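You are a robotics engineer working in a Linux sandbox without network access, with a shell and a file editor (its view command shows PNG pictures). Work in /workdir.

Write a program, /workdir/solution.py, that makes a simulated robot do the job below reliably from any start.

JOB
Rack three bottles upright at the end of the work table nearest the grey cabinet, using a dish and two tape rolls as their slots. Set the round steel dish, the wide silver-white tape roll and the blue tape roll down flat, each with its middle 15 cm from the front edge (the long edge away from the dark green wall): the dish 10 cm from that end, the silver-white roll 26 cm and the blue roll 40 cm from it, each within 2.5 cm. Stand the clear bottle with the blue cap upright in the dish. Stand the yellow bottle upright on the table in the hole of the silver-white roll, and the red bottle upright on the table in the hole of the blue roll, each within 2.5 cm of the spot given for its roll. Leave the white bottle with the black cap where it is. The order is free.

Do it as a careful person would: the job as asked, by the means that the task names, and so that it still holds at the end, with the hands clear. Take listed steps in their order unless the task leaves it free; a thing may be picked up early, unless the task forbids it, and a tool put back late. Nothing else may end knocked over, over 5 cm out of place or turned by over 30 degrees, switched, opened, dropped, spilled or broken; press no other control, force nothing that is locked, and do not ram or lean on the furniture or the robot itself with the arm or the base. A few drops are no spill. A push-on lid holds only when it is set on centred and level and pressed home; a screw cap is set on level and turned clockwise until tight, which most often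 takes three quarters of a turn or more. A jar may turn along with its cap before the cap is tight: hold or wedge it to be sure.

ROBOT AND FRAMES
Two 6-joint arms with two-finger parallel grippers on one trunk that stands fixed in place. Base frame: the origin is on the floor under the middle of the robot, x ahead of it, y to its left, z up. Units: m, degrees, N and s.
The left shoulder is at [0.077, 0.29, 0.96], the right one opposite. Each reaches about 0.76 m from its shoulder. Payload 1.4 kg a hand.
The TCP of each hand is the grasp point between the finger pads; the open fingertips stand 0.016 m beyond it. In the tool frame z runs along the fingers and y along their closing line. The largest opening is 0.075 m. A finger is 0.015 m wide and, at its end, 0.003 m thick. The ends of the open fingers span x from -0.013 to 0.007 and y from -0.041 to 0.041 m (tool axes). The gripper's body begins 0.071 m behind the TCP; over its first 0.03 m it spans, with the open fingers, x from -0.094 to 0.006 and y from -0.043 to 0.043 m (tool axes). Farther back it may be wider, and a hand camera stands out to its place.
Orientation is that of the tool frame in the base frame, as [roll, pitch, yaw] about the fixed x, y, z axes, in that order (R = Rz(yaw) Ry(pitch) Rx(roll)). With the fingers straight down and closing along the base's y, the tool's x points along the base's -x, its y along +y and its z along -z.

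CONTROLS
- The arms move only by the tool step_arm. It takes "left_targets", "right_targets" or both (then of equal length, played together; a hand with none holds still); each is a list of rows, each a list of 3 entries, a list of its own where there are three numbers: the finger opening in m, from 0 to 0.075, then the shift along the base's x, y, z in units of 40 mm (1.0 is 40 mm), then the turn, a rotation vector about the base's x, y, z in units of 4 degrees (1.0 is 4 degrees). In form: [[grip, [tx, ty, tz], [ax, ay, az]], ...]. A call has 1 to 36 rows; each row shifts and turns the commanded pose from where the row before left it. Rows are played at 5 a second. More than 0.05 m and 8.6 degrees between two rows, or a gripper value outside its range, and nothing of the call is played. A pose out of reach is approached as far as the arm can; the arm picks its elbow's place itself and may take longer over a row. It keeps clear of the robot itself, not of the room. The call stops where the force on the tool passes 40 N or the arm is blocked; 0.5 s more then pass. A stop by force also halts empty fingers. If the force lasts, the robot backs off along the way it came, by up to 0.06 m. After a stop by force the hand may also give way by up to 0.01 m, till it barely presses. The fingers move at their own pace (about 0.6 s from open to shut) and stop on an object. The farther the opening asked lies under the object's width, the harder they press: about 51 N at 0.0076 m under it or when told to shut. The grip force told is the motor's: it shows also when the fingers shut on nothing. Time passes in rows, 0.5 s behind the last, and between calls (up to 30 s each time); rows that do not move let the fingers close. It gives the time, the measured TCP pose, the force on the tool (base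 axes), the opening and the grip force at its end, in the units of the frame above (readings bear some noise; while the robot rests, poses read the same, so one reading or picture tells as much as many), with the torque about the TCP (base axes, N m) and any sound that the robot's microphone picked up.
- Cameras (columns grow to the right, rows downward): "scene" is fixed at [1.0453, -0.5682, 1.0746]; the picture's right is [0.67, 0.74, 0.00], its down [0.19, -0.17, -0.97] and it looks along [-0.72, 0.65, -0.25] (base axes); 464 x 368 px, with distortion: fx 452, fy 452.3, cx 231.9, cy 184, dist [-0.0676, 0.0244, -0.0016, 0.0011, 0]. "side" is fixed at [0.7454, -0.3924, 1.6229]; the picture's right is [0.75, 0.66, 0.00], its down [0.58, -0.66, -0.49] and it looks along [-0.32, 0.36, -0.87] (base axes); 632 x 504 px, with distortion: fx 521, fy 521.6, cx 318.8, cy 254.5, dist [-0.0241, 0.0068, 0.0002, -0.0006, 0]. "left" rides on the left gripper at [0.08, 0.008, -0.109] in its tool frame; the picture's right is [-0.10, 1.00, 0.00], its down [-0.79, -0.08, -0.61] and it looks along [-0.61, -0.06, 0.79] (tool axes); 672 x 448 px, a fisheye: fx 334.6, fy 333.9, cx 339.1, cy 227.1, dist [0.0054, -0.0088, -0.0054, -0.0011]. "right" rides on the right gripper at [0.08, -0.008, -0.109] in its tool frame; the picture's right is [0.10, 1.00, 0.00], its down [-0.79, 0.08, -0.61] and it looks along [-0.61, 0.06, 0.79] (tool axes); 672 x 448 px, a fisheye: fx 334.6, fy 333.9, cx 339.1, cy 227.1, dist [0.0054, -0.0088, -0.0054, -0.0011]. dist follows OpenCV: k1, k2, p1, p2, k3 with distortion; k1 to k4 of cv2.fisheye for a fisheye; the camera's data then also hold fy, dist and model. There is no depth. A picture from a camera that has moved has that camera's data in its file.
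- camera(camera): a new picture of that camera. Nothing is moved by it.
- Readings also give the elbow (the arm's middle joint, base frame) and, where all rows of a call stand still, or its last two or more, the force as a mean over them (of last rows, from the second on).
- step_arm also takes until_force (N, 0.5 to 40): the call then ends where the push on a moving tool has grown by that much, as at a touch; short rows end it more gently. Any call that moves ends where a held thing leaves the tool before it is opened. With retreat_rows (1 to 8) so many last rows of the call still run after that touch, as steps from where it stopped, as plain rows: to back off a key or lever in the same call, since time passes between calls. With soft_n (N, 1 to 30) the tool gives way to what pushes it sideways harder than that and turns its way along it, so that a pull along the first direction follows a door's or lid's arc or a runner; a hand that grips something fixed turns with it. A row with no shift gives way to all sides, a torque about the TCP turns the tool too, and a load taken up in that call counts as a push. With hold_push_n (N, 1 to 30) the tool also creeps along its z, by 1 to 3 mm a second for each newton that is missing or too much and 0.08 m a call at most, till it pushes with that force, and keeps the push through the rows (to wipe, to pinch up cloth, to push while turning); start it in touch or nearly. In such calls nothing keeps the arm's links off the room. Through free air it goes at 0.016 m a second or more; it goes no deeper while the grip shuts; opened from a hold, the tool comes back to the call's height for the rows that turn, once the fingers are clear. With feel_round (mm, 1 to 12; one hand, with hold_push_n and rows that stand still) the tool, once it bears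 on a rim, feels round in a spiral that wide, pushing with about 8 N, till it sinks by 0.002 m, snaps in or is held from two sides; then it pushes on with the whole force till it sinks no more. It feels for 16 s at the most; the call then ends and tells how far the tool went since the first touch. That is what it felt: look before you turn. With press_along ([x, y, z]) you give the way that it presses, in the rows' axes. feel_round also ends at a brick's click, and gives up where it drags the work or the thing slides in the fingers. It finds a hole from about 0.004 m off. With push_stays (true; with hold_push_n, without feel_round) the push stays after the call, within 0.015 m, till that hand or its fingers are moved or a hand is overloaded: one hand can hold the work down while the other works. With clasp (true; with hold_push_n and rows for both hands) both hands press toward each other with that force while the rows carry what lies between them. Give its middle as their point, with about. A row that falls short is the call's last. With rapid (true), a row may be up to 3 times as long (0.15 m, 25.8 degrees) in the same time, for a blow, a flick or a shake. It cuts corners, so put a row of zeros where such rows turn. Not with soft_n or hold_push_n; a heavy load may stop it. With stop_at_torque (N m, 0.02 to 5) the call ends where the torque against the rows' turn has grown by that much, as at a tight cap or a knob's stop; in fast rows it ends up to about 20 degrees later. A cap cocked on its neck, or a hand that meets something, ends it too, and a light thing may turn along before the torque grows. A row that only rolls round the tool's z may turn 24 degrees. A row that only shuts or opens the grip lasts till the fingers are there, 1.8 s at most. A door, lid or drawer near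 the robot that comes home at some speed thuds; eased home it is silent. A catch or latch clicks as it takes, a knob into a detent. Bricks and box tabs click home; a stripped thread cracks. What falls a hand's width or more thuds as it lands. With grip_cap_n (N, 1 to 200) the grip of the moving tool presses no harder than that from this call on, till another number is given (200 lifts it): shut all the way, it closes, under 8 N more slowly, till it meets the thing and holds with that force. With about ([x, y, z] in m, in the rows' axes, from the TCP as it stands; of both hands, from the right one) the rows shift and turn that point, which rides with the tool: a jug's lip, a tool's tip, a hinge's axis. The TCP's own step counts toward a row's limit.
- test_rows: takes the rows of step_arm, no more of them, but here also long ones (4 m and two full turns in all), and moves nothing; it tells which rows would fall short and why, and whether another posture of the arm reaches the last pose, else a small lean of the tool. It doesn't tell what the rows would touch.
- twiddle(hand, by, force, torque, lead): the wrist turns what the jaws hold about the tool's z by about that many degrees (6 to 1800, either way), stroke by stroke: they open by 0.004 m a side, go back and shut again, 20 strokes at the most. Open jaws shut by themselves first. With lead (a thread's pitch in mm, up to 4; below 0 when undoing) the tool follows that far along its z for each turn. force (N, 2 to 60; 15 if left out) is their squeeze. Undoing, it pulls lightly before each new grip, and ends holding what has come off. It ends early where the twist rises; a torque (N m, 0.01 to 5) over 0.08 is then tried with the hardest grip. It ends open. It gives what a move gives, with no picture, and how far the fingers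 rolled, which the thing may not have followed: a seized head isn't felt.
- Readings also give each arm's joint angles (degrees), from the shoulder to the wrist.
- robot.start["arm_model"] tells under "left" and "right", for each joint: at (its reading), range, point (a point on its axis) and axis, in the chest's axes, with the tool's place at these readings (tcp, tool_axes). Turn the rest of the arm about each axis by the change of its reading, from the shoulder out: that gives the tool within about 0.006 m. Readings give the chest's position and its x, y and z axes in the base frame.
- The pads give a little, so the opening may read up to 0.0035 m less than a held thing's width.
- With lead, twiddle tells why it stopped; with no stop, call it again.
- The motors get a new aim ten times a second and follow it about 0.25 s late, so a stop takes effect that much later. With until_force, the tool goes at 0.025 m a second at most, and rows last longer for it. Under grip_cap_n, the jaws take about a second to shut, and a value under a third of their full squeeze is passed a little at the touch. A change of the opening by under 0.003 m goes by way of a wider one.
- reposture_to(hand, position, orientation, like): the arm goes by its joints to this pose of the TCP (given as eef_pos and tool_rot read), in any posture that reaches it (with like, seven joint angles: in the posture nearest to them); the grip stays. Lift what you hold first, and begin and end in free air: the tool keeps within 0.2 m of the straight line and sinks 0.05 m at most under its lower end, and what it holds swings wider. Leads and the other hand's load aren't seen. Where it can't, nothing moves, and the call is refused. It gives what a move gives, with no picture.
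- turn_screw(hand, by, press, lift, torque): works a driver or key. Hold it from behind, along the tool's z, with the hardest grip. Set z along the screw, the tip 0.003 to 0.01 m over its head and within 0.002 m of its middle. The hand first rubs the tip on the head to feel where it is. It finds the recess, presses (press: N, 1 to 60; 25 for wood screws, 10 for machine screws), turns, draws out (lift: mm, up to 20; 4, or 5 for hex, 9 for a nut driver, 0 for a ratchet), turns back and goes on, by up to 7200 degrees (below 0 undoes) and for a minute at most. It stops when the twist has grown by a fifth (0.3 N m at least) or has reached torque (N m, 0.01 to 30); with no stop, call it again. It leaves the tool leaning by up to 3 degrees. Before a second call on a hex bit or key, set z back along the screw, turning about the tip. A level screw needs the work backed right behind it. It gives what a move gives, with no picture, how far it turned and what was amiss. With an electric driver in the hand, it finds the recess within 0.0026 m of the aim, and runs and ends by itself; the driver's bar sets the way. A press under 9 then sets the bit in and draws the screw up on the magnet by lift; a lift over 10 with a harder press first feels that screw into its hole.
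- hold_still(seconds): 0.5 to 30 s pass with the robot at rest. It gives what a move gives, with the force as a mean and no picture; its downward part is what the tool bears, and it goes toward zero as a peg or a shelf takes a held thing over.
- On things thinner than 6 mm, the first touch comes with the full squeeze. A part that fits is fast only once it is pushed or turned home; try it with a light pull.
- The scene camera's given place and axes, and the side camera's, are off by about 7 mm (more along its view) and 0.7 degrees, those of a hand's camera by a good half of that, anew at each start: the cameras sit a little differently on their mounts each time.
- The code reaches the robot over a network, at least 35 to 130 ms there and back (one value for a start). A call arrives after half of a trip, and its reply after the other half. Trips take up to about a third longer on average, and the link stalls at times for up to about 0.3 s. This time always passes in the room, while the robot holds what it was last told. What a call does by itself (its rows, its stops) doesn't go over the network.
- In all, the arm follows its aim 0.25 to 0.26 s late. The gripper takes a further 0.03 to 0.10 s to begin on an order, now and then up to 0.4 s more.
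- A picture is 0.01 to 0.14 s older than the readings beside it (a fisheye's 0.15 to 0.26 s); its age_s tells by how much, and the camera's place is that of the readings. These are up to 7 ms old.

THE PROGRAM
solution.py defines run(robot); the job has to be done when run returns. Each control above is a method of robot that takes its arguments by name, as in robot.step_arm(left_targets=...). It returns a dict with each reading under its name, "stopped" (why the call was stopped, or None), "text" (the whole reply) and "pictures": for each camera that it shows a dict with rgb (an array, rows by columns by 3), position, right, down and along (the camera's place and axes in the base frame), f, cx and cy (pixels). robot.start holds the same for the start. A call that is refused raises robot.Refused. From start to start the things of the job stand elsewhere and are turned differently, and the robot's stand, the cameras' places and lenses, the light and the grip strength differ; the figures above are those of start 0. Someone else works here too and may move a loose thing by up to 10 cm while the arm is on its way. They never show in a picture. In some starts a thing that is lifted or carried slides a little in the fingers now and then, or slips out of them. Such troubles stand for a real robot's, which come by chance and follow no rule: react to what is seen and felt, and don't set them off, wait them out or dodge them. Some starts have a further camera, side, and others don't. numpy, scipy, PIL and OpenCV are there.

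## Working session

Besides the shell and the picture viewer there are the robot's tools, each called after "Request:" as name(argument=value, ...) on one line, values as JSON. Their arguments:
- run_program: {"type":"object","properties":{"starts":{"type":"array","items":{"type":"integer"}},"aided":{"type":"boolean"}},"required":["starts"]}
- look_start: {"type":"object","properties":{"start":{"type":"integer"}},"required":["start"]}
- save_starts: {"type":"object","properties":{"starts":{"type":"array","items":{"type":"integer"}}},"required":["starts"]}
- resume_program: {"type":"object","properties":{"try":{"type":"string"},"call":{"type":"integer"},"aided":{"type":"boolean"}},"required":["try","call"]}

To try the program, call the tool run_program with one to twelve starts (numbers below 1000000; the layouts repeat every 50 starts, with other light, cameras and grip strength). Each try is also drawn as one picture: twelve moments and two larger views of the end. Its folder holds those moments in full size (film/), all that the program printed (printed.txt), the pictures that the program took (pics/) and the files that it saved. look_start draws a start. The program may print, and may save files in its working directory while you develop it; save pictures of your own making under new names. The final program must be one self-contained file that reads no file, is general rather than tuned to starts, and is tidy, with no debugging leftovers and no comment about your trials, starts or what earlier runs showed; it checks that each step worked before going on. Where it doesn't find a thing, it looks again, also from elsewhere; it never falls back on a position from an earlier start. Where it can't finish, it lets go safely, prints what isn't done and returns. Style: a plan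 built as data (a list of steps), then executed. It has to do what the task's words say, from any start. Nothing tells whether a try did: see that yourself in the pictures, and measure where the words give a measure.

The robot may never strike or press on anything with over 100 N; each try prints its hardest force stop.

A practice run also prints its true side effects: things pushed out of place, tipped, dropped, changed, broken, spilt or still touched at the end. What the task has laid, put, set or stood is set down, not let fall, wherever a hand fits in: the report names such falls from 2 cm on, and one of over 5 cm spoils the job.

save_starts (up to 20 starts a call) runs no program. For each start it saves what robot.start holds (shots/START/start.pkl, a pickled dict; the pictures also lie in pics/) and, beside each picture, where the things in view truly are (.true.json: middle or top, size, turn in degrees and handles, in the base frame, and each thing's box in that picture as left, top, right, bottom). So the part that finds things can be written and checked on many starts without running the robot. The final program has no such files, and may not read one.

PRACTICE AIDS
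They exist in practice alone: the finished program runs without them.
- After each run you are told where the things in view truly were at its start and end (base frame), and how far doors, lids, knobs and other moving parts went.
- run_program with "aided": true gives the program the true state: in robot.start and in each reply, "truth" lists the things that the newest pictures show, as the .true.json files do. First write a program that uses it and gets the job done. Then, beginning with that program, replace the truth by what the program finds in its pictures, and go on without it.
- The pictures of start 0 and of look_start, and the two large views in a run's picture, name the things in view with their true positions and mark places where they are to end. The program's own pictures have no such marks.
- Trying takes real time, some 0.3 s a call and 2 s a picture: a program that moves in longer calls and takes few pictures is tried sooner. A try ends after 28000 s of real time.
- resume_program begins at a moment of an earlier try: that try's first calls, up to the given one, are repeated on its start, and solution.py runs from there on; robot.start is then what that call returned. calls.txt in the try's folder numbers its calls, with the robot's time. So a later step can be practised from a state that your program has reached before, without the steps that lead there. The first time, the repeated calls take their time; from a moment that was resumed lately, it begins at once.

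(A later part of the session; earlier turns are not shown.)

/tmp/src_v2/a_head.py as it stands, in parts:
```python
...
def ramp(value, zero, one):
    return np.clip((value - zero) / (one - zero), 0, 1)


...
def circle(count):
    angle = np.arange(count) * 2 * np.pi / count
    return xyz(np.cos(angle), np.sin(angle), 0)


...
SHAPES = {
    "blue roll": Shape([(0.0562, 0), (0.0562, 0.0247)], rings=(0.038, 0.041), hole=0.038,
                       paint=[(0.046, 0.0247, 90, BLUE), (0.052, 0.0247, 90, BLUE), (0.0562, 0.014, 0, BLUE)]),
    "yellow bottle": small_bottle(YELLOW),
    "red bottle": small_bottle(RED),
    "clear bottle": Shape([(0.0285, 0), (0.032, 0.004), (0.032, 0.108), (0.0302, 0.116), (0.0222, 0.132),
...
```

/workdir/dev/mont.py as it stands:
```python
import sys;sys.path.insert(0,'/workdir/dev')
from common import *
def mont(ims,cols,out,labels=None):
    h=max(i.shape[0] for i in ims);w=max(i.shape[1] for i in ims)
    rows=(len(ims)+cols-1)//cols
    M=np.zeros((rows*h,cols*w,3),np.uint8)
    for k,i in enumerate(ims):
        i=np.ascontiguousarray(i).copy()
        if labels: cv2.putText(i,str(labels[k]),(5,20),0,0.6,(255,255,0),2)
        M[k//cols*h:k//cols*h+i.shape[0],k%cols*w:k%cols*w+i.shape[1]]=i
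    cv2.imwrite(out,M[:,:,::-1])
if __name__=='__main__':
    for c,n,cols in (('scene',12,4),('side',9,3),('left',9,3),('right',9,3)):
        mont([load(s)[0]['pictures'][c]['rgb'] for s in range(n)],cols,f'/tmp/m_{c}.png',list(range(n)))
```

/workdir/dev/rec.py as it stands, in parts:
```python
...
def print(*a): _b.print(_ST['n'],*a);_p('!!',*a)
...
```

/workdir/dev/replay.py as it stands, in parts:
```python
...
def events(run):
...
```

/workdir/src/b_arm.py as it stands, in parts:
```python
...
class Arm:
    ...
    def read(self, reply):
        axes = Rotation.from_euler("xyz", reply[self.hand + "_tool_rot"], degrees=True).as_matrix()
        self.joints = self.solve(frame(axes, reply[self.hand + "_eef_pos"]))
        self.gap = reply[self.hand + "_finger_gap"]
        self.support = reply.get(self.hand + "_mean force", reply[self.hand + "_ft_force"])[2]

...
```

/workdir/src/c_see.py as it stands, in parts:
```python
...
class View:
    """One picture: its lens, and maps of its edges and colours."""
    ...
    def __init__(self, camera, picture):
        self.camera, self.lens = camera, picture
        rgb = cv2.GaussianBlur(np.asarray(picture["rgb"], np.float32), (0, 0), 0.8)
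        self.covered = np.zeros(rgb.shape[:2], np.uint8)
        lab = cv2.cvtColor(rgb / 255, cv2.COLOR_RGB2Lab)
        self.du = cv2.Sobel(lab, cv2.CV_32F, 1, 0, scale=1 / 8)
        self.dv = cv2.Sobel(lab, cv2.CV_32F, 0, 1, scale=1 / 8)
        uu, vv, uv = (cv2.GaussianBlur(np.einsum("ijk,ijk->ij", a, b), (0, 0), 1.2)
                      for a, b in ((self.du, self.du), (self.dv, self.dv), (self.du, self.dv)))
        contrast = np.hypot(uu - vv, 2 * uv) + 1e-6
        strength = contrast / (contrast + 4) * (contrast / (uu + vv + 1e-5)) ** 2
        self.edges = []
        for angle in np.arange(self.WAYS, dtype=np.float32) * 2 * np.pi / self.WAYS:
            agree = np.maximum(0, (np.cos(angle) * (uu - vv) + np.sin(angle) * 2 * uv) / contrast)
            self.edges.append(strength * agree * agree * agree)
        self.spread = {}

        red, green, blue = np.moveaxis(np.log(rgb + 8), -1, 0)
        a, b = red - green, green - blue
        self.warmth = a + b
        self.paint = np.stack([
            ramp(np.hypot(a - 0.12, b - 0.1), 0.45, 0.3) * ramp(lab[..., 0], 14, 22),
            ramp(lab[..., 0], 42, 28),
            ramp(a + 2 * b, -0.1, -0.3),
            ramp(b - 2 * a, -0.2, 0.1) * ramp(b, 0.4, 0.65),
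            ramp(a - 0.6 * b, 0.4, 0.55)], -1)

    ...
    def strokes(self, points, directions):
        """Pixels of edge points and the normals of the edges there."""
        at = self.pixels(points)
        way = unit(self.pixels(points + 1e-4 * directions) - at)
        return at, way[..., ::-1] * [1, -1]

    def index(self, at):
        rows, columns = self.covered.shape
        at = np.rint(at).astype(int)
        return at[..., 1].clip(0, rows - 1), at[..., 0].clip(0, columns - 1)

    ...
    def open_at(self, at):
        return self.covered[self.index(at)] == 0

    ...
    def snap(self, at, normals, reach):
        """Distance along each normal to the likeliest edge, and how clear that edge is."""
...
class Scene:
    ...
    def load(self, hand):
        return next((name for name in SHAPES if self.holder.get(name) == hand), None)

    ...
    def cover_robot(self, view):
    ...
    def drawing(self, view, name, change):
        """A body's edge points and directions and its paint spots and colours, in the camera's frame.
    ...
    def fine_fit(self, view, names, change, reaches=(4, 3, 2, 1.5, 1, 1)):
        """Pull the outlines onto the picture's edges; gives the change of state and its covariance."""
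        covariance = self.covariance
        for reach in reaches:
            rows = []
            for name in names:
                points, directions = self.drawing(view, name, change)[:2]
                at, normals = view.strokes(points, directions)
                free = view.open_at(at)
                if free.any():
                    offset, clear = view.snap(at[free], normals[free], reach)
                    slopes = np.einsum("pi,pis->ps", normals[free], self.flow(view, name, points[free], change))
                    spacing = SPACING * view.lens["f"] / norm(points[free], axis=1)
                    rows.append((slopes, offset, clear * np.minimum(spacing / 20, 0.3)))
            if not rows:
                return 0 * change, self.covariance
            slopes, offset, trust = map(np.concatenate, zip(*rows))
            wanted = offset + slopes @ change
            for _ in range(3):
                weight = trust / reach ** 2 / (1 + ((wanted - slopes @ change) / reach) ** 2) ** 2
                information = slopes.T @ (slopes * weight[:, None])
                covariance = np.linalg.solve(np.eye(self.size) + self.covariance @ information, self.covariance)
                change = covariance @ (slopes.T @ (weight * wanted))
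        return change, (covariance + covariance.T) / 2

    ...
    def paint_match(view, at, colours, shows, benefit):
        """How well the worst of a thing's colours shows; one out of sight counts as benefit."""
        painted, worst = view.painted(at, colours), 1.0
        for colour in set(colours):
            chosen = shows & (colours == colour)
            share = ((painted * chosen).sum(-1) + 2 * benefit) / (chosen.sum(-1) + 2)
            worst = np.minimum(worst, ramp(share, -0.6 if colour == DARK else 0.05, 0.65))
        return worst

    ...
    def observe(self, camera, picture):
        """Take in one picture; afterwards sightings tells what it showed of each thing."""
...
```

View /tmp/m.png

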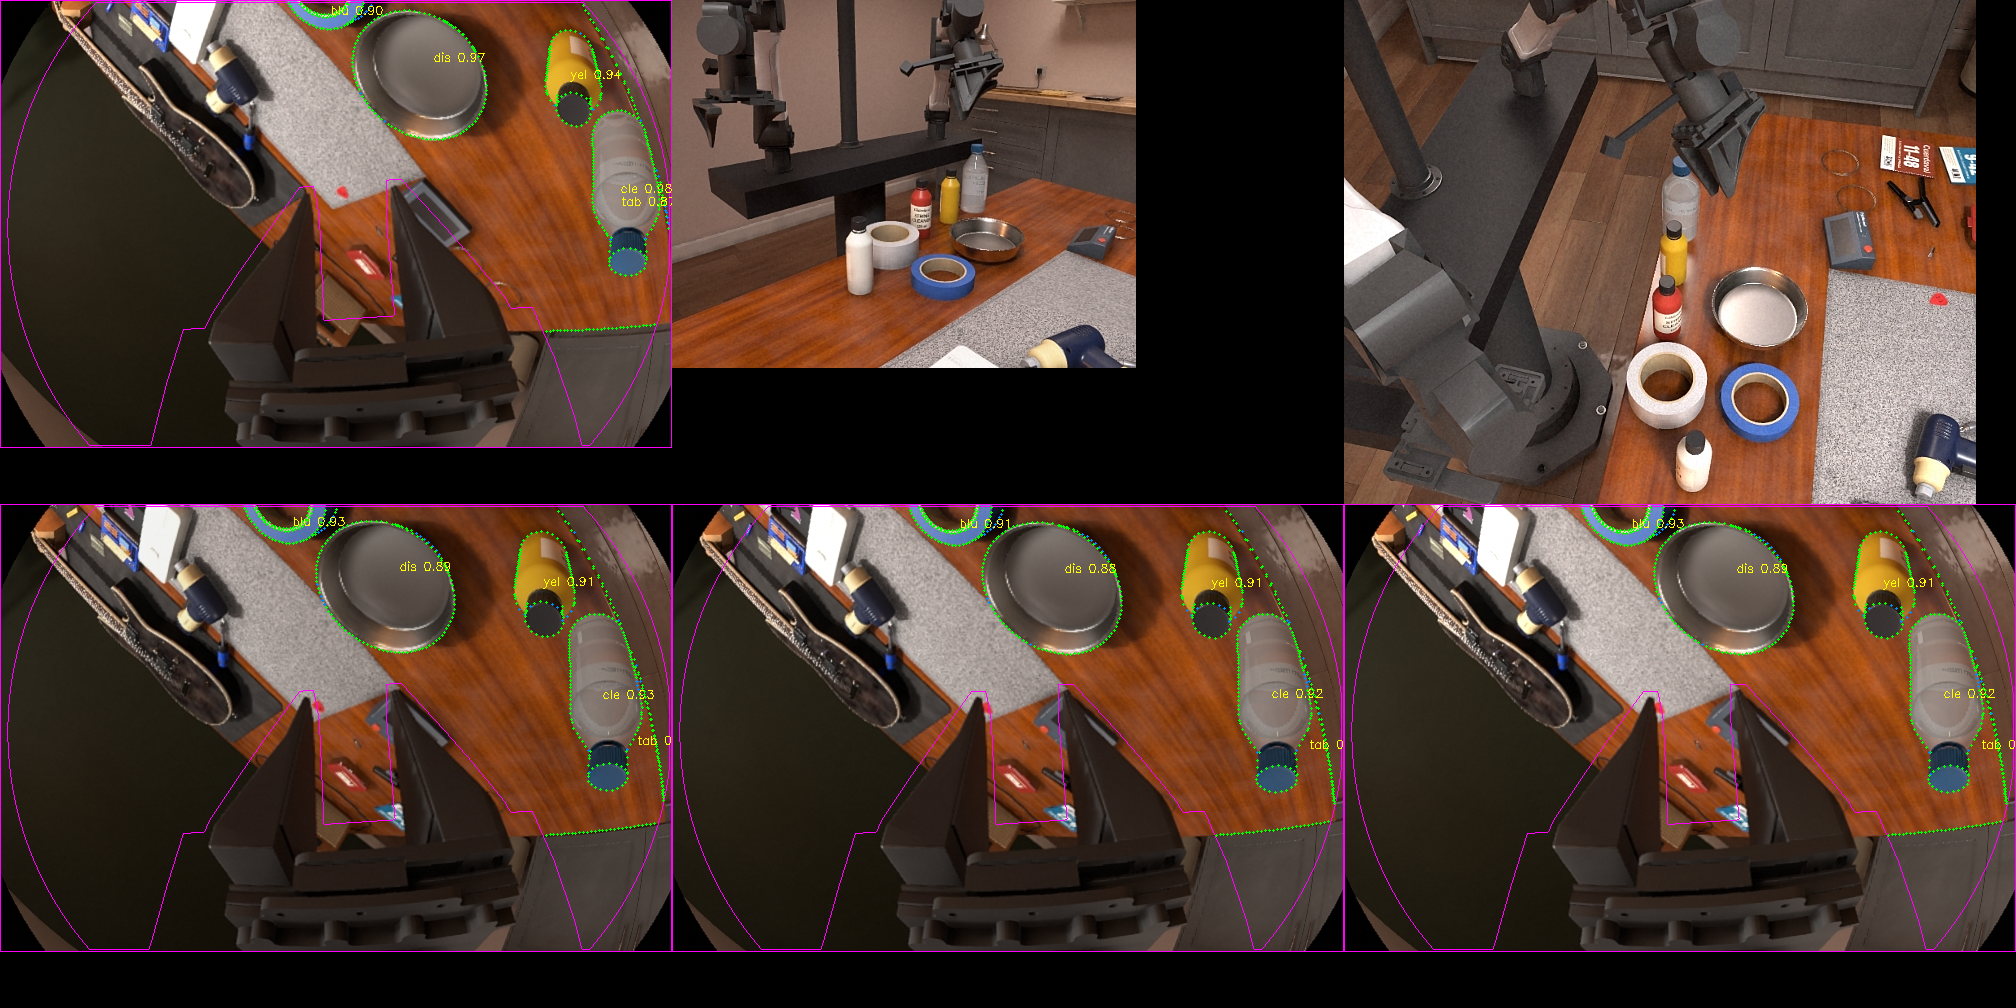

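```bash
cd /workdir && cat > /tmp/e.py <<'E'
import pickle,numpy as np,glob
np.set_printoptions(suppress=True,linewidth=250,precision=1)
R=[]
for d in sorted(glob.glob('/workdir/runs/0[01][0189]_*/log.pkl')):
    L=pickle.load(open(d,'rb'))
    for e in L:
        if e['kind']=='move' and np.degrees(e['want'][2])<45: R.append((np.degrees(e['want'][2]),np.linalg.norm(e['e']),np.degrees(e['q']-e['want'])[2],d.split('/')[-2],e['n'],e['load'],e['pace']))
R.sort()
for lo in range(18,45,3):
    S=[r for r in R if lo<=r[0]<lo+3]
    if S: print(lo,len(S),'err',np.array(sorted(r[1] for r in S))[-8:],'dq',np.array(sorted(abs(r[2]) for r in S))[-6:],'loads',sum(r[5] is not None for r in S))
E
python3 /tmp/e.py; grep -E "LOOK|STEP|!!" runs/011_start31/trace.txt | sed -n '1,45p' | cut -c1-250
```

```text
21 6 err [ 2.9  5.9  6.2 20.4 21.8 22.2] dq [0.7 2.4 5.  5.5 5.8 7.8] loads 0
24 6 err [1.3 2.2 3.4 3.8 5.7 6.1] dq [0.1 1.2 1.5 1.9 2.2 4.2] loads 1
27 10 err [1.5 1.5 1.9 2.2 3.3 5.2 7.2 8.4] dq [0.9 1.2 1.3 1.5 2.4 2.8] loads 2
30 19 err [ 4.3  4.3  4.9  6.9  7.   7.1 10.  45.7] dq [1.9 1.9 2.5 2.6 5.3 5.7] loads 6
33 18 err [ 4.7  5.3  5.3  6.4  7.2  7.9  8.4 17.5] dq [1.6 2.  2.2 2.8 3.4 5.5] loads 3
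36 47 err [10.4 13.8 14.6 14.7 15.9 16.1 18.5 23.9] dq [2.6 2.7 2.9 3.  3.2 3.7] loads 20
39 77 err [ 9.8 10.  10.1 10.1 14.8 17.  22.5 24.4] dq [2.3 2.4 2.5 2.5 2.9 3.6] loads 37
42 94 err [12.1 12.9 13.1 14.8 17.  20.6 21.3 22.2] dq [2.4 2.4 2.4 2.8 2.8 3.5] loads 52
    0 LOOK scene 3.2s blu 1.0/0.88 | yel 1.0/0.69 | red 0.9/0.69 | cle 0.8/0.79 | whi 1.0/0.74 | sil 0.6/0.99 | dis 1.0/0.96 | tab 0.00
    0 LOOK side 0.3s blu 1.0/0.87 | yel 1.0/0.83 | red 0.9/0.85 | cle 1.0/0.79 | whi 0.9/0.90 | sil 1.0/0.97 | dis 1.0/0.78 | tab 0.00
    0 LOOK left 2.7s blu MISSING | yel 0.9/0.44 e=0,2,0 | red 1.0/0.62 e=-1,2,0 | cle 1.0/0.97 e=-1,2,0 | whi 0.3/0.71 e=0,2,0 | sil 0.8/0.69 e=-1,2,0 | dis 0.5/0.52 e=-1,3,0 | tab 0.68
    0 LOOK right 2.7s blu MISSING | yel 0.6/0.60 e=-1,2,0 | red 1.0/0.69 e=0,2,0 | cle 0.3/1.00 e=-1,2,0 | whi 0.7/0.98 e=-1,2,0 | sil 1.0/0.95 e=-1,2,0 | dis 1.0/0.84 e=-1,3,0 | tab 0.81
    3 LOOK scene 0.6s blu 1.0/0.88 e=-2,3,1 | yel 1.0/0.74 e=-1,2,0 | red 0.9/0.65 e=0,2,0 | cle 0.8/0.73 e=-1,2,0 | whi 1.0/0.73 e=-1,2,0 | sil 0.6/1.00 e=-1,2,0 | dis 1.0/0.95 e=-1,3,0 | tab 0.99
    4 LOOK side 0.3s blu 1.0/0.87 e=-1,2,1 | yel 1.0/0.83 e=-1,2,0 | red 0.9/0.86 e=-1,2,0 | cle 1.0/0.75 e=-1,2,0 | whi 0.9/0.88 e=-1,2,0 | sil 1.0/0.97 e=-1,2,0 | dis 1.0/0.71 e=-2,3,0 | tab 0.98
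    5 LOOK left 4.2s blu MISSING | yel 1.0/0.61 e=-1,2,0 | red 0.5/0.58 e=0,2,0 | cle MISSING | sil 0.4/0.44 e=-1,2,0 | dis 1.0/0.42 e=-1,2,0 | tab 0.84
    8 LOOK scene 0.7s blu 1.0/0.88 e=-2,3,1 | yel 1.0/0.72 e=-1,2,0 | red 0.9/0.69 e=0,2,0 | cle 0.8/0.85 e=-1,2,0 | whi 1.0/0.72 e=-1,2,0 | sil 0.6/0.99 e=-1,2,0 | dis 1.0/0.95 e=-1,2,0 | tab 0.97
    9 LOOK side 0.3s blu 1.0/0.87 e=-1,2,1 | yel 0.6/0.89 e=-1,2,0 | red 0.5/0.89 e=-1,2,0 | cle 1.0/0.88 e=-1,2,0 | whi 0.9/0.89 e=-1,2,0 | sil 1.0/0.97 e=-1,2,0 | dis 1.0/0.72 e=-2,3,0 | tab 0.99
   10 LOOK right 0.3s blu 0.8/0.94 e=-1,2,1 | yel 0.9/0.88 e=-1,2,0 | red 0.9/0.90 e=-1,2,0 | cle 0.9/0.95 e=-1,2,0 | whi 0.9/0.88 e=-1,2,0 | sil 1.0/0.93 e=-1,2,0 | dis 0.9/0.95 e=-2,2,0 | tab 0.80
STEP dish left (0.15, 0.1) p27 y-59 o36
   13 LOOK left 2.8s blu MISSING | yel 0.5/0.81 e=-1,2,0 | red 0.8/0.66 e=-1,2,0 | whi 1.0/0.71 e=-1,2,0 | sil 1.0/0.66 e=-1,3,0 | dis 1.0/0.71 e=-2,2,0 | tab 1.00
   15 LOOK left 4.1s blu MISSING | red 0.5/0.68 e=-1,2,0 | whi 0.9/0.45 e=-1,2,0 | sil 0.9/0.53 e=-1,2,0 | dis 0.8/0.81 e=-1,1,0 | tab 0.00
   17 LOOK left 4.6s blu MISSING | red 0.3/0.68 e=-1,2,0 | whi 0.8/0.45 e=-1,2,0 | sil 0.8/0.44 e=-1,2,0 | dis 0.9/0.66 e=-2,1,0 | tab 0.00
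   21 LOOK scene 3.2s blu 1.0/0.87 e=-2,3,1 | yel 1.0/0.75 e=-1,2,0 | red 0.9/0.67 e=-1,2,0 | cle 0.6/0.70 e=0,2,0 | whi 1.0/0.75 e=-1,2,0 | sil 0.6/0.99 e=-1,2,0 | tab 0.95
   22 LOOK left 3.8s blu 0.3/0.46 e=-2,2,1 | red 0.3/0.62 e=-1,2,0 | whi 0.7/0.47 e=-1,2,0 | sil 0.7/0.42 e=-1,2,0 | dis* 0.8/0.77 e=-2,1,1 tilt 2/2 | tab 0.00
   25 LOOK left 0.2s dis* 0.8/0.82 e=0,4,-1 tilt 2/2 | tab 1.00
   28 LOOK left 0.2s dis* 0.8/0.85 e=-1,3,-1 tilt 0/0 | tab 0.98
   35 LOOK left 0.2s dis 0.9/0.84 e=-1,2,0 | tab 1.00
   37 LOOK left 0.2s dis 0.7/0.88 e=0,2,0 | tab 0.99
STEP clear bottle left (0.15, 0.1) p10 y-30 o66
   39 LOOK left 4.8s blu 0.4/0.19 e=-2,2,1 | yel 0.9/0.47 e=0,1,0 | red 0.9/0.66 e=0,1,0 | cle 1.0/0.31 e=0,2,0 | whi 0.9/0.70 e=-1,2,0 | sil 0.8/0.57 e=-2,2,0 | dis 0.6/0.91 e=0,2,0 | tab 0.71
!! Planning again: the clear bottle is not seen where it was expected
   41 LOOK scene 0.3s blu 1.0/0.88 e=-2,2,1 | yel 1.0/0.74 e=-1,1,0 | red 0.9/0.71 e=0,1,0 | cle 1.0/0.81 e=0,2,0 | whi 1.0/0.75 e=-1,2,0 | sil 0.6/0.98 e=-2,2,0 | dis 1.0/0.74 e=0,2,0 | tab 0.98
   42 LOOK side 0.3s blu 1.0/0.87 e=-1,2,1 | yel 1.0/0.89 e=-1,1,0 | red 0.9/0.88 e=0,2,0 | cle 1.0/0.75 e=-1,2,0 | whi 0.9/0.89 e=-1,2,0 | sil 1.0/0.97 e=-1,2,0 | dis 1.0/0.74 e=-1,2,0 | tab 0.98
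   43 LOOK left 5.9s blu MISSING | yel 1.0/0.65 e=-1,2,0 | red 0.5/0.61 e=0,2,0 | cle 1.0/0.22 e=-1,2,0 | sil 0.4/0.48 e=-1,2,0 | dis 1.0/0.88 e=-1,2,0 | tab 0.83
   46 LOOK scene 0.5s blu 1.0/0.88 e=-2,2,1 | yel 1.0/0.78 e=-1,2,0 | red 0.9/0.72 e=0,1,0 | cle 1.0/0.86 e=-1,2,0 | whi 1.0/0.73 e=-1,2,0 | sil 0.6/0.99 e=-1,2,0 | dis 1.0/0.72 e=-1,2,0 | tab 0.98
   47 LOOK side 0.3s blu 1.0/0.86 e=-1,2,1 | yel 0.7/0.91 e=-1,2,0 | red 0.5/0.88 e=-1,2,0 | cle 1.0/0.88 e=-1,2,0 | whi 0.9/0.90 e=-1,2,0 | sil 1.0/0.96 e=-1,2,0 | dis 1.0/0.81 e=-1,2,0 | tab 0.98
   48 LOOK right 0.4s blu 0.8/0.93 e=-1,2,1 | yel 0.9/0.85 e=-1,2,0 | red 0.9/0.85 e=-1,2,0 | cle 0.9/0.93 e=-1,2,0 | whi 0.9/0.85 e=-1,2,0 | sil 1.0/0.95 e=-1,2,0 | dis 0.6/0.82 e=-1,2,0 | tab 0.78
STEP clear bottle left (0.15, 0.1) p10 y-59 o66
   51 LOOK left 5.1s blu MISSING | yel 0.7/0.84 e=-1,2,0 | red 0.3/0.70 e=-1,2,0 | cle MISSING | sil 0.1/0.43 e=-1,2,0 | dis 0.2/1.00 e=-1,2,0 | tab 1.00
!! Planning again: the clear bottle is not seen where it was expected
   53 LOOK scene 1.0s blu 1.0/0.88 e=-1,3,1 | yel 1.0/0.74 e=-1,2,0 | red 0.9/0.65 e=-1,2,0 | cle 1.0/0.78 e=-1,4,0 | whi 1.0/0.74 e=-1,2,0 | sil 0.6/1.00 e=-1,2,0 | dis 1.0/0.75 e=-1,2,0 | tab 0.98
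   54 LOOK side 0.3s blu 1.0/0.88 e=-1,2,1 | yel 1.0/0.86 e=-1,2,0 | red 0.9/0.87 e=-1,2,0 | cle 1.0/0.75 e=-1,2,0 | whi 0.9/0.90 e=-1,2,0 | sil 1.0/0.97 e=-1,2,0 | dis 1.0/0.74 e=-1,3,0 | tab 0.98
   55 LOOK left 5.3s blu MISSING | yel 1.0/0.71 e=-1,2,0 | red 0.5/0.68 e=-1,2,0 | cle 1.0/0.23 e=-1,2,0 | sil 0.4/0.67 e=-1,2,0 | dis 1.0/0.90 e=-1,2,0 | tab 0.87
   58 LOOK scene 0.5s blu 1.0/0.87 e=-1,3,1 | yel 1.0/0.75 e=-1,2,0 | red 0.9/0.67 e=-1,2,0 | cle 1.0/0.85 e=-1,2,0 | whi 1.0/0.72 e=-1,2,0 | sil 0.6/1.00 e=-1,2,0 | dis 1.0/0.74 e=-1,2,0 | tab 0.96
   59 LOOK side 0.3s blu 1.0/0.87 e=-1,2,1 | yel 0.6/0.90 e=-1,2,0 | red 0.5/0.90 e=-1,2,0 | cle 1.0/0.88 e=-1,2,0 | whi 0.9/0.91 e=-1,2,0 | sil 1.0/0.97 e=-1,2,0 | dis 1.0/0.78 e=-1,2,0 | tab 0.98
   60 LOOK right 0.3s blu 0.8/0.94 e=-1,2,1 | yel 0.9/0.88 e=-1,2,0 | red 0.9/0.89 e=-1,2,0 | cle 0.9/0.93 e=-1,2,0 | whi 0.9/0.87 e=-1,2,0 | sil 1.0/0.93 e=-1,2,0 | dis 0.6/0.84 e=-1,2,0 | tab 0.78
STEP clear bottle left (0.15, 0.1) p10 y0 o66
   63 LOOK left 2.8s blu MISSING | yel 0.9/0.59 e=-1,2,0 | red 0.9/0.60 e=-1,2,0 | cle 1.0/0.90 e=-1,2,0 | whi 0.6/0.61 e=-1,2,0 | sil 0.9/0.67 e=-1,2,0 | dis 1.0/0.92 e=-2,2,0 | tab 0.87
   65 LOOK left 2.1s blu MISSING | yel 0.9/0.66 e=0,2,0 | red 0.9/0.76 e=0,2,0 | cle 0.9/0.96 e=-1,2,0 | whi 0.2/0.93 e=-1,2,0 | sil 0.5/0.57 e=-1,2,0 | dis 1.0/0.95 e=-2,2,0 | tab 0.95
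   67 LOOK left 1.9s blu MISSING | yel 0.9/0.63 e=-1,1,0 | red 0.5/0.74 e=0,1,0 | cle 1.0/0.89 e=-1,2,0 | sil 0.4/0.61 e=-2,2,0 | dis 1.0/0.91 e=-1,2,0 | tab 1.00
   71 LOOK scene 0.4s blu 1.0/0.88 e=-1,3,1 | yel 1.0/0.78 e=-1,1,0 | red 0.9/0.66 e=0,1,0 | whi 1.0/0.75 e=-1,2,0 | sil 0.6/0.99 e=-1,2,0 | dis 1.0/0.75 e=-1,2,0 | tab 0.98
   72 LOOK left 2.7s blu MISSING | yel 0.9/0.65 e=-1,1,0 | red 0.6/0.78 e=-1,1,0 | cle* 0.7/0.94 e=-3,2,3 tilt 1/2 | sil 0.4/0.53 e=-1,2,0 | dis 1.0/0.91 e=-1,2,0 | tab 0.99
   74 LOOK left 1.9s blu MISSING | cle* 0.7/0.86 e=-3,2,0 tilt 2/2 | dis 0.5/0.96 e=-1,2,0 | tab 1.00
```

```bash
cd /workdir && export OMP_NUM_THREADS=1; cat dev/show.py; python3 dev/show.py 011_start31 "[5,10,13,39,51,63]"
```

```text
import sys;sys.path.insert(0,'/workdir/dev')
from mont import *
L=pickle.load(open(f'/workdir/runs/{sys.argv[1]}/log.pkl','rb'));ns=eval(sys.argv[2]);ims=[];lab=[]
for e in L:
    if e['kind']=='observe' and e['n'] in ns:
        ims.append(cv2.imdecode(e['picture']['rgb'],1));lab.append('%d %s'%(e['n'],e['camera']))
        print(e['n'],{k[:3]:(t['centre'],t['yaw'],t.get('tilt')) for k,t in e['truth'].items() if k in e['fresh'] and k!='table'})
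mont(ims,min(len(ims),2 if len(ims)<5 else 3),'/tmp/m.png',lab)
5 {'dis': ([0.445, -0.05, 0.781], -9.0, 0), 'cle': ([0.37, 0.1, 0.844], -83.0, 0), 'sil': ([0.35, -0.25, 0.784], -90.0, 0), 'yel': ([0.316, -0.006, 0.824], -72.0, 0), 'blu': ([0.48, -0.26, 0.772], -90.0, 0), 'red': ([0.301, -0.096, 0.824], 179.0, 0), 'whi': ([0.4, -0.38, 0.824], -90.0, 0)}
10 {'dis': ([0.445, -0.05, 0.781], -9.0, 0), 'cle': ([0.37, 0.1, 0.844], -83.0, 0), 'sil': ([0.35, -0.25, 0.784], -90.0, 0), 'yel': ([0.316, -0.006, 0.824], -72.0, 0), 'blu': ([0.48, -0.26, 0.772], -90.0, 0), 'red': ([0.301, -0.096, 0.824], 179.0, 0), 'whi': ([0.4, -0.38, 0.824], -90.0, 0)}
13 {'dis': ([0.445, -0.05, 0.781], -9.0, 0), 'cle': ([0.37, 0.1, 0.844], -83.0, 0), 'sil': ([0.35, -0.25, 0.784], -90.0, 0), 'yel': ([0.316, -0.006, 0.824], -72.0, 0), 'blu': ([0.48, -0.26, 0.772], -90.0, 0), 'red': ([0.301, -0.096, 0.824], 179.0, 0), 'whi': ([0.4, -0.38, 0.824], -90.0, 0)}
39 {'dis': ([0.434, 0.324, 0.781], 95.0, 0), 'cle': ([0.37, 0.1, 0.844], -83.0, 0), 'sil': ([0.35, -0.25, 0.784], -90.0, 0), 'yel': ([0.316, -0.006, 0.824], -72.0, 0), 'blu': ([0.48, -0.26, 0.772], -90.0, 0), 'red': ([0.301, -0.096, 0.824], 179.0, 0), 'whi': ([0.4, -0.38, 0.824], -90.0, 0)}
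51 {'dis': ([0.434, 0.324, 0.781], 95.0, 0), 'cle': ([0.37, 0.1, 0.844], -83.0, 0), 'sil': ([0.35, -0.25, 0.784], -90.0, 0), 'yel': ([0.316, -0.006, 0.824], -72.0, 0), 'blu': ([0.48, -0.26, 0.772], -90.0, 0), 'red': ([0.301, -0.096, 0.824], 179.0, 0), 'whi': ([0.4, -0.38, 0.824], -90.0, 0)}
63 {'dis': ([0.434, 0.324, 0.781], 95.0, 0), 'cle': ([0.37, 0.1, 0.844], -83.0, 0), 'sil': ([0.35, -0.25, 0.784], -90.0, 0), 'yel': ([0.316, -0.006, 0.824], -72.0, 0), 'blu': ([0.48, -0.26, 0.772], -90.0, 0), 'red': ([0.301, -0.096, 0.824], 179.0, 0), 'whi': ([0.4, -0.38, 0.824], -90.0, 0)}
```

View /tmp/m.png

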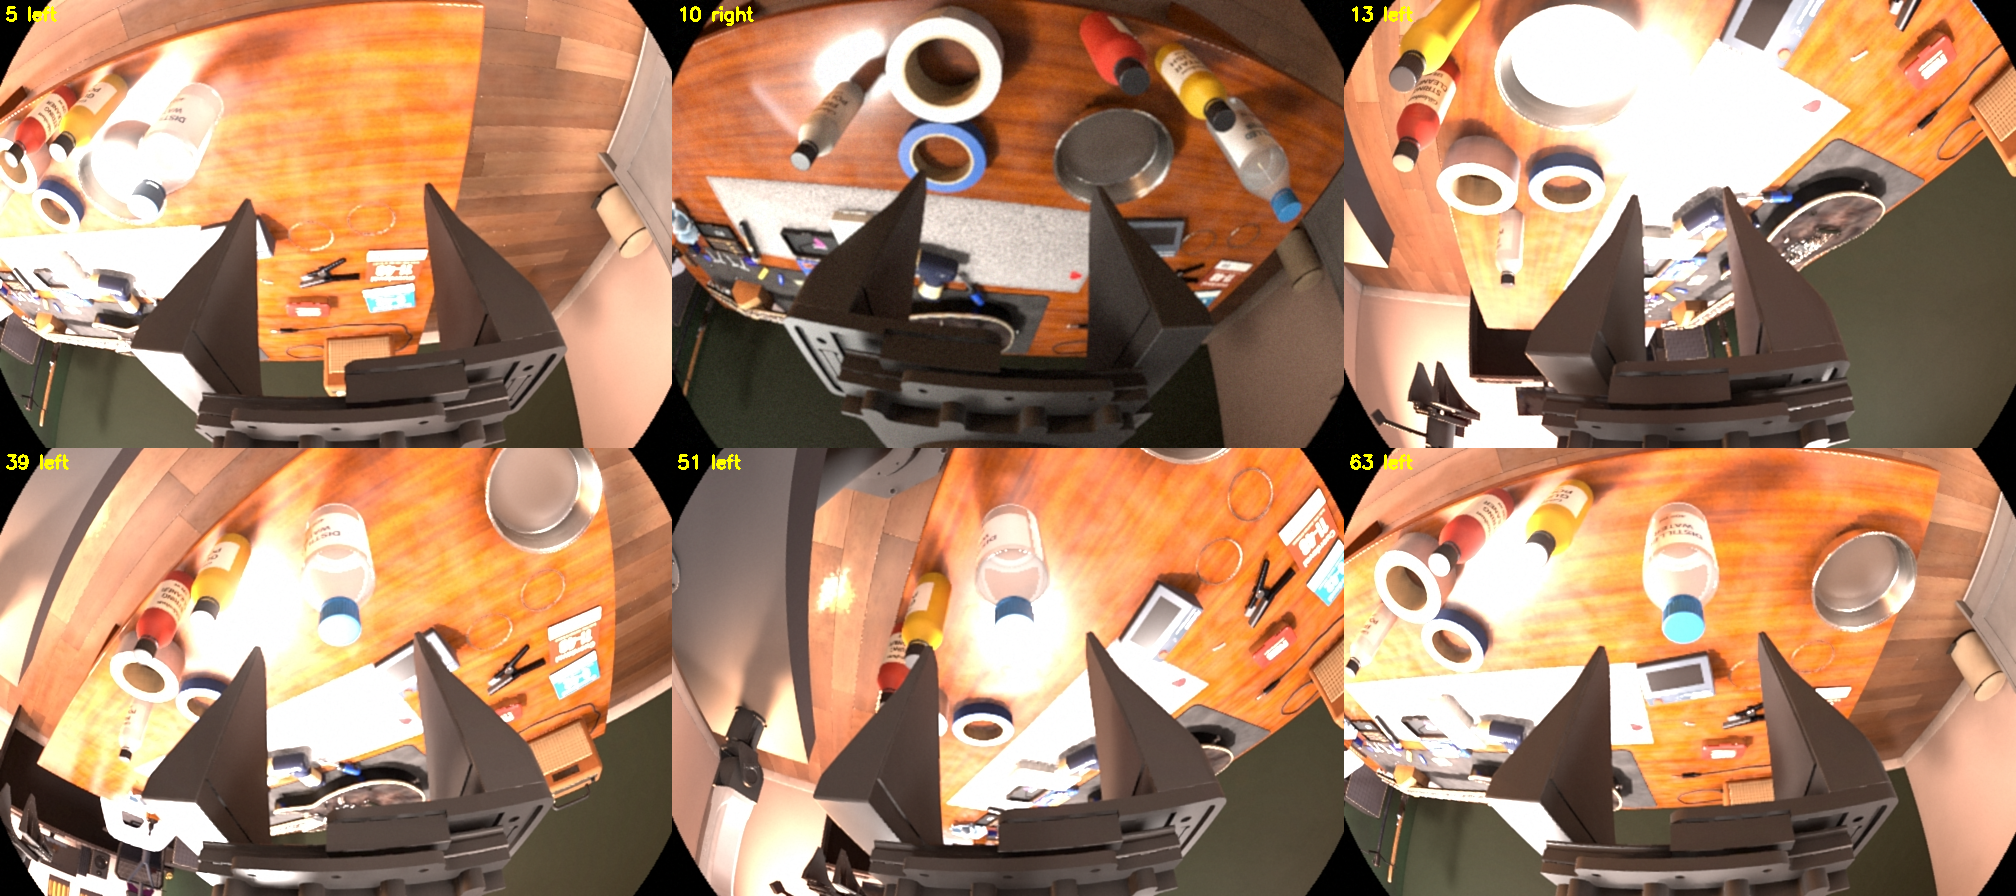

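```bash
cd /workdir && rm -rf /tmp/src_v3 && cp -r src /tmp/src_v3 && grep -n -A14 "def reach" /tmp/src_v2/b_arm.py; python3 - <<'E'
import re
def sub(f,a,b):
    s=open(f).read();assert s.count(a)==1,(f,a,s.count(a));open(f,'w').write(s.replace(a,b))
c='/workdir/src/c_see.py'
sub(c,"""        self.warmth = a + b
""","""        self.warmth = a + b
        self.glare = ramp(rgb.min(-1), 160, 210)
        self.burnt = cv2.erode(rgb.min(-1), np.ones((3, 3))) > 245
""")
sub(c,"""        free = view.open_at(at)
        if free.sum() < 12:""","""        free = view.open_at(at) & ~view.burnt[view.index(at)]
        if free.sum() < 12:""")
sub(c,'''one out of sight counts as benefit."""
        painted, worst = view.painted(at, colours), 1.0
        for colour in set(colours):
            chosen = shows & (colours == colour)
            share = ((painted * chosen).sum(-1) + 2 * benefit) / (chosen.sum(-1) + 2)''','''one out of sight or lost in glare counts as benefit."""
        painted, worst = view.painted(at, colours), 1.0
        telling = np.maximum(painted, 1 - view.glare[view.index(at)])
        for colour in set(colours):
            chosen = shows & (colours == colour)
            share = ((painted * chosen).sum(-1) + 2 * benefit) / ((telling * chosen).sum(-1) + 2)''')
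E
export OMP_NUM_THREADS=1; python3 dev/replay.py 011_start31 "range(0,224)" | grep -E "left|MISS" | sed 's/ e=[-0-9,?]*//g' | cut -c1-200
```

```text
73:    def reach(self, tool):
74-        """Joint angles for tool poses, leaned outward about the grasp point as far as the arm needs."""
75-        outward = unit(np.cross(tool[..., :3, 3] - self.points[0], Z))
76-        low, high = self.low + self.bias + self.MARGIN / 2, self.high + self.bias - self.MARGIN / 2
77-        for _ in range(16):
78-            joints = self.solve(tool)
79-            lean = np.maximum(0.5 * (joints[..., 3] - high[3]), low[2] - joints[..., 2]).clip(0, 8 * DEG)
80-            if lean.max() < 0.1 * DEG:
81-                break
82-            tool = swing(lean[..., None] * outward, tool[..., :3, 3]) @ tool
83-        return joints
84-
85-    def lead(self, joints):
86-        """Tool poses to aim at, so that the joints pass through these angles in spite of friction."""
87-        lags = [self.lag]
0 left 1.0s blu 0.9/0.55 | yel 0.8/0.57 | red 0.9/0.67 | cle 1.0/0.97 | whi 0.3/0.68 | sil 0.8/0.70 | dis 0.3/0.67 | tab 0.68
5 left 3.3s blu 1.0/0.49 | yel 1.0/0.66 | red 0.5/0.62 | cle 0.8/0.23 | sil 0.4/0.54 | dis 0.5/0.67 | tab 0.83
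13 left 0.8s blu 1.0/0.62 | yel 0.5/0.81 | red 0.8/0.68 | whi 1.0/0.76 | sil 1.0/0.71 | dis 0.8/0.92 | tab 1.00
15 left 1.8s blu 0.5/0.59 | red 0.5/0.66 | whi 0.9/0.45 | sil 0.9/0.55 | dis 0.8/0.84 | tab 0.00
17 left 1.1s blu 0.3/0.47 | red 0.3/0.68 | whi 0.5/0.64 | sil 0.7/0.51 | dis 0.8/0.72 | tab 0.00
22 left 1.4s blu 0.3/0.58 | red 0.3/0.62 | whi 0.6/0.60 | sil 0.6/0.49 | dis* 0.7/0.81 tilt 2/2 | tab 0.00
25 left 0.2s dis* 0.7/0.84 tilt 2/2 | tab 1.00
28 left 0.2s dis* 0.8/0.85 tilt 0/0 | tab 0.98
35 left 0.2s dis 0.9/0.87 | tab 1.00
37 left 0.2s dis 0.7/0.89 | tab 0.99
39 left 0.9s blu 0.4/0.51 | yel 0.8/0.54 | red 0.8/0.71 | cle 0.9/0.85 | whi 0.9/0.70 | sil 0.8/0.57 | dis 0.6/0.91 | tab 0.72
43 left 0.9s blu 1.0/0.48 | yel 1.0/0.66 | red 0.5/0.63 | cle 0.8/0.82 | sil 0.4/0.46 | dis 1.0/0.88 | tab 0.83
51 left 0.8s blu 1.0/0.52 | yel 0.7/0.84 | red 0.3/0.70 | cle 0.8/0.60 | sil 0.1/0.38 | dis 0.2/1.00 | tab 1.00
55 left 0.9s blu 1.0/0.54 | yel 1.0/0.71 | red 0.5/0.65 | cle 0.9/0.74 | sil 0.4/0.65 | dis 1.0/0.89 | tab 0.86
63 left 0.9s blu 0.9/0.50 | yel 0.8/0.71 | red 0.9/0.60 | cle 1.0/0.89 | whi 0.6/0.64 | sil 0.9/0.62 | dis 1.0/0.92 | tab 0.87
65 left 0.4s blu 1.0/0.53 | yel 0.8/0.77 | red 0.8/0.82 | cle 0.9/0.95 | whi 0.2/0.93 | sil 0.5/0.58 | dis 1.0/0.95 | tab 0.94
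67 left 0.8s blu 0.9/0.57 | yel 0.8/0.76 | red 0.5/0.74 | cle 1.0/0.89 | sil 0.4/0.61 | dis 1.0/0.90 | tab 1.00
72 left 0.8s blu 0.9/0.57 | yel 0.8/0.82 | red 0.6/0.78 | cle* 0.7/0.94 tilt 1/2 | sil 0.4/0.57 | dis 1.0/0.91 | tab 0.97
74 left 0.3s blu 0.4/0.47 | cle* 0.7/0.86 tilt 2/2 | dis 0.5/0.96 | tab 1.00
76 left 0.2s blu 0.1/0.64 | cle* 0.7/0.83 tilt 0/1 | dis 0.6/0.98 | tab 1.00
83 left 0.2s blu 0.1/0.67 | cle 0.9/0.74 | dis 0.6/0.98 | tab 1.00
85 left 0.3s blu 0.3/0.51 | cle 0.9/0.83 | dis 0.5/1.00 | tab 1.00
89 left 1.2s blu 1.0/0.53 | yel 1.0/0.65 | red 0.4/0.49 | cle 0.8/0.67 | sil 0.3/0.52 | dis 0.8/0.78 | tab 0.84
127 left 0.6s blu 0.1/0.79 | yel 0.9/0.84 | red 0.8/0.62 | whi 0.7/0.66 | tab 1.00
129 left 0.6s blu 0.1/0.72 | yel 0.9/0.84 | red 0.8/0.55 | whi 0.2/0.68 | tab 1.00
131 left 0.2s yel 0.9/0.82 | tab 0.00
136 left 0.6s blu 0.3/0.67 | yel* 0.6/0.81 tilt 1/1 | tab 0.00
138 left 0.8s blu 1.0/0.58 | yel* 0.5/0.76 tilt 1/1 | red 0.3/0.67 | cle 0.7/0.81 | whi 0.3/0.52 | sil 0.8/0.92 | dis 0.4/1.00 | tab 1.00
140 left 0.3s blu 0.9/0.57 | yel* 0.4/0.85 tilt 0/1 | cle 0.5/0.94 | sil 0.7/0.95 | dis 0.4/0.89 | tab 0.98
146 left 0.7s blu 0.9/0.60 | yel 0.7/0.57 | cle 0.4/0.97 | sil 0.7/0.93 | dis 0.4/0.83 | tab 0.97
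148 left 0.4s blu 1.0/0.65 | yel 0.9/0.67 | red 0.3/0.71 | cle 0.6/0.87 | whi 0.3/0.63 | sil 0.8/0.97 | dis 0.3/1.00 | tab 1.00
153 left 0.8s blu 1.0/0.50 | yel 0.5/0.75 | red 0.7/0.69 | cle 0.8/0.71 | sil 0.9/0.83 | dis 0.8/0.82 | tab 0.81
184 left 0.8s blu 0.9/0.81 | red 0.7/0.50 | whi 1.0/0.67 | sil 0.1/0.94 | tab 0.41
188 left 0.8s blu 0.8/0.63 | yel 0.5/0.65 | red 0.7/0.71 | cle 0.7/0.72 | whi 0.1/0.92 | sil 0.9/0.87 | dis 0.8/0.85 | tab 0.82
196 left 0.3s blu 1.0/0.81 | yel 0.8/0.69 | red 0.9/0.74 | sil 0.8/0.93 | tab 0.80
198 left 0.3s blu 1.0/0.81 | red 0.9/0.74 | sil 0.4/0.82 | tab 0.82
200 left 0.3s blu 1.0/0.85 | red 0.8/0.71 | sil 0.2/0.92 | tab 0.91
205 left 0.3s blu 1.0/0.93 | red* 0.6/0.81 tilt 2/1 | whi 0.1/0.25 | sil 0.2/0.94 | tab 0.90
207 left 0.3s blu 0.6/0.90 | yel 0.4/0.77 | red* 0.5/0.82 tilt 1/1 | whi 1.0/0.64 | sil 0.3/0.98 | tab 0.98
209 left 0.3s blu 0.6/0.91 | yel 0.3/0.67 | red* 0.5/0.80 tilt 0/2 | whi 1.0/0.69 | sil 0.3/0.98 | tab 0.93
216 left 0.3s blu 0.6/0.98 | yel 0.2/0.78 | red 0.8/0.79 | whi 1.0/0.59 | sil 0.3/1.00 | tab 0.94
218 left 0.8s blu 0.6/0.87 | yel 0.4/0.64 | red 0.9/0.72 | whi 1.0/0.62 | sil 0.3/0.91 | tab 0.93
223 left 0.8s blu 0.7/0.68 | yel 0.5/0.70 | red 0.8/0.65 | cle 0.7/0.72 | sil 0.9/0.79 | dis 0.8/0.84 | tab 0.85
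```

```bash
cd /workdir && export OMP_NUM_THREADS=1; cat > dev/zoom.py <<'E'
import sys;sys.path.insert(0,'/workdir/dev')
from replay import *
want=eval(sys.argv[2]);ims=[]
for sc,e in events(sys.argv[1]):
    if e['n']>max(n for n,_ in want): break
    sc.observe(e['camera'],e['pic'])
    for n,name in want:
        if n==e['n']:
            name=[k for k in SHAPES if k.startswith(name)][0]
            v=View(e['camera'],e['pic']);sc.cover_robot(v);P,D,S,C,_=sc.drawing(v,name,None);at,nn=v.strokes(P,D);d,w=v.snap(at,nn,1)
            c=(at.min(0)+at.max(0))/2;k=400/(np.ptp(at,axis=0).max()+16)
            im=cv2.warpAffine(np.array(e['pic']['rgb']),np.array([[k,0,200-k*c[0]],[0,k,200-k*c[1]]]),(400,400),flags=cv2.INTER_CUBIC)
            for p,x,y in zip(at,d,w): cv2.circle(im,tuple(np.rint((p-c)*k+200).astype(int).tolist()),2,(0,0,255) if y<.3 else (0,200,0) if abs(x)<1.2 else (255,0,255),-1)
            cv2.putText(im,'%d %.2f'%(n,sc.sightings[name].match),(5,15),0,0.5,(0,0,0),1)
            ims.append(im)
mont(ims,4,'/tmp/m.png')
E
python3 dev/zoom.py 011_start31 "[(5,'blu'),(5,'cle'),(15,'blu'),(15,'sil'),(51,'cle'),(65,'blu'),(146,'yel'),(184,'red')]"
```

```text
(no output)
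```

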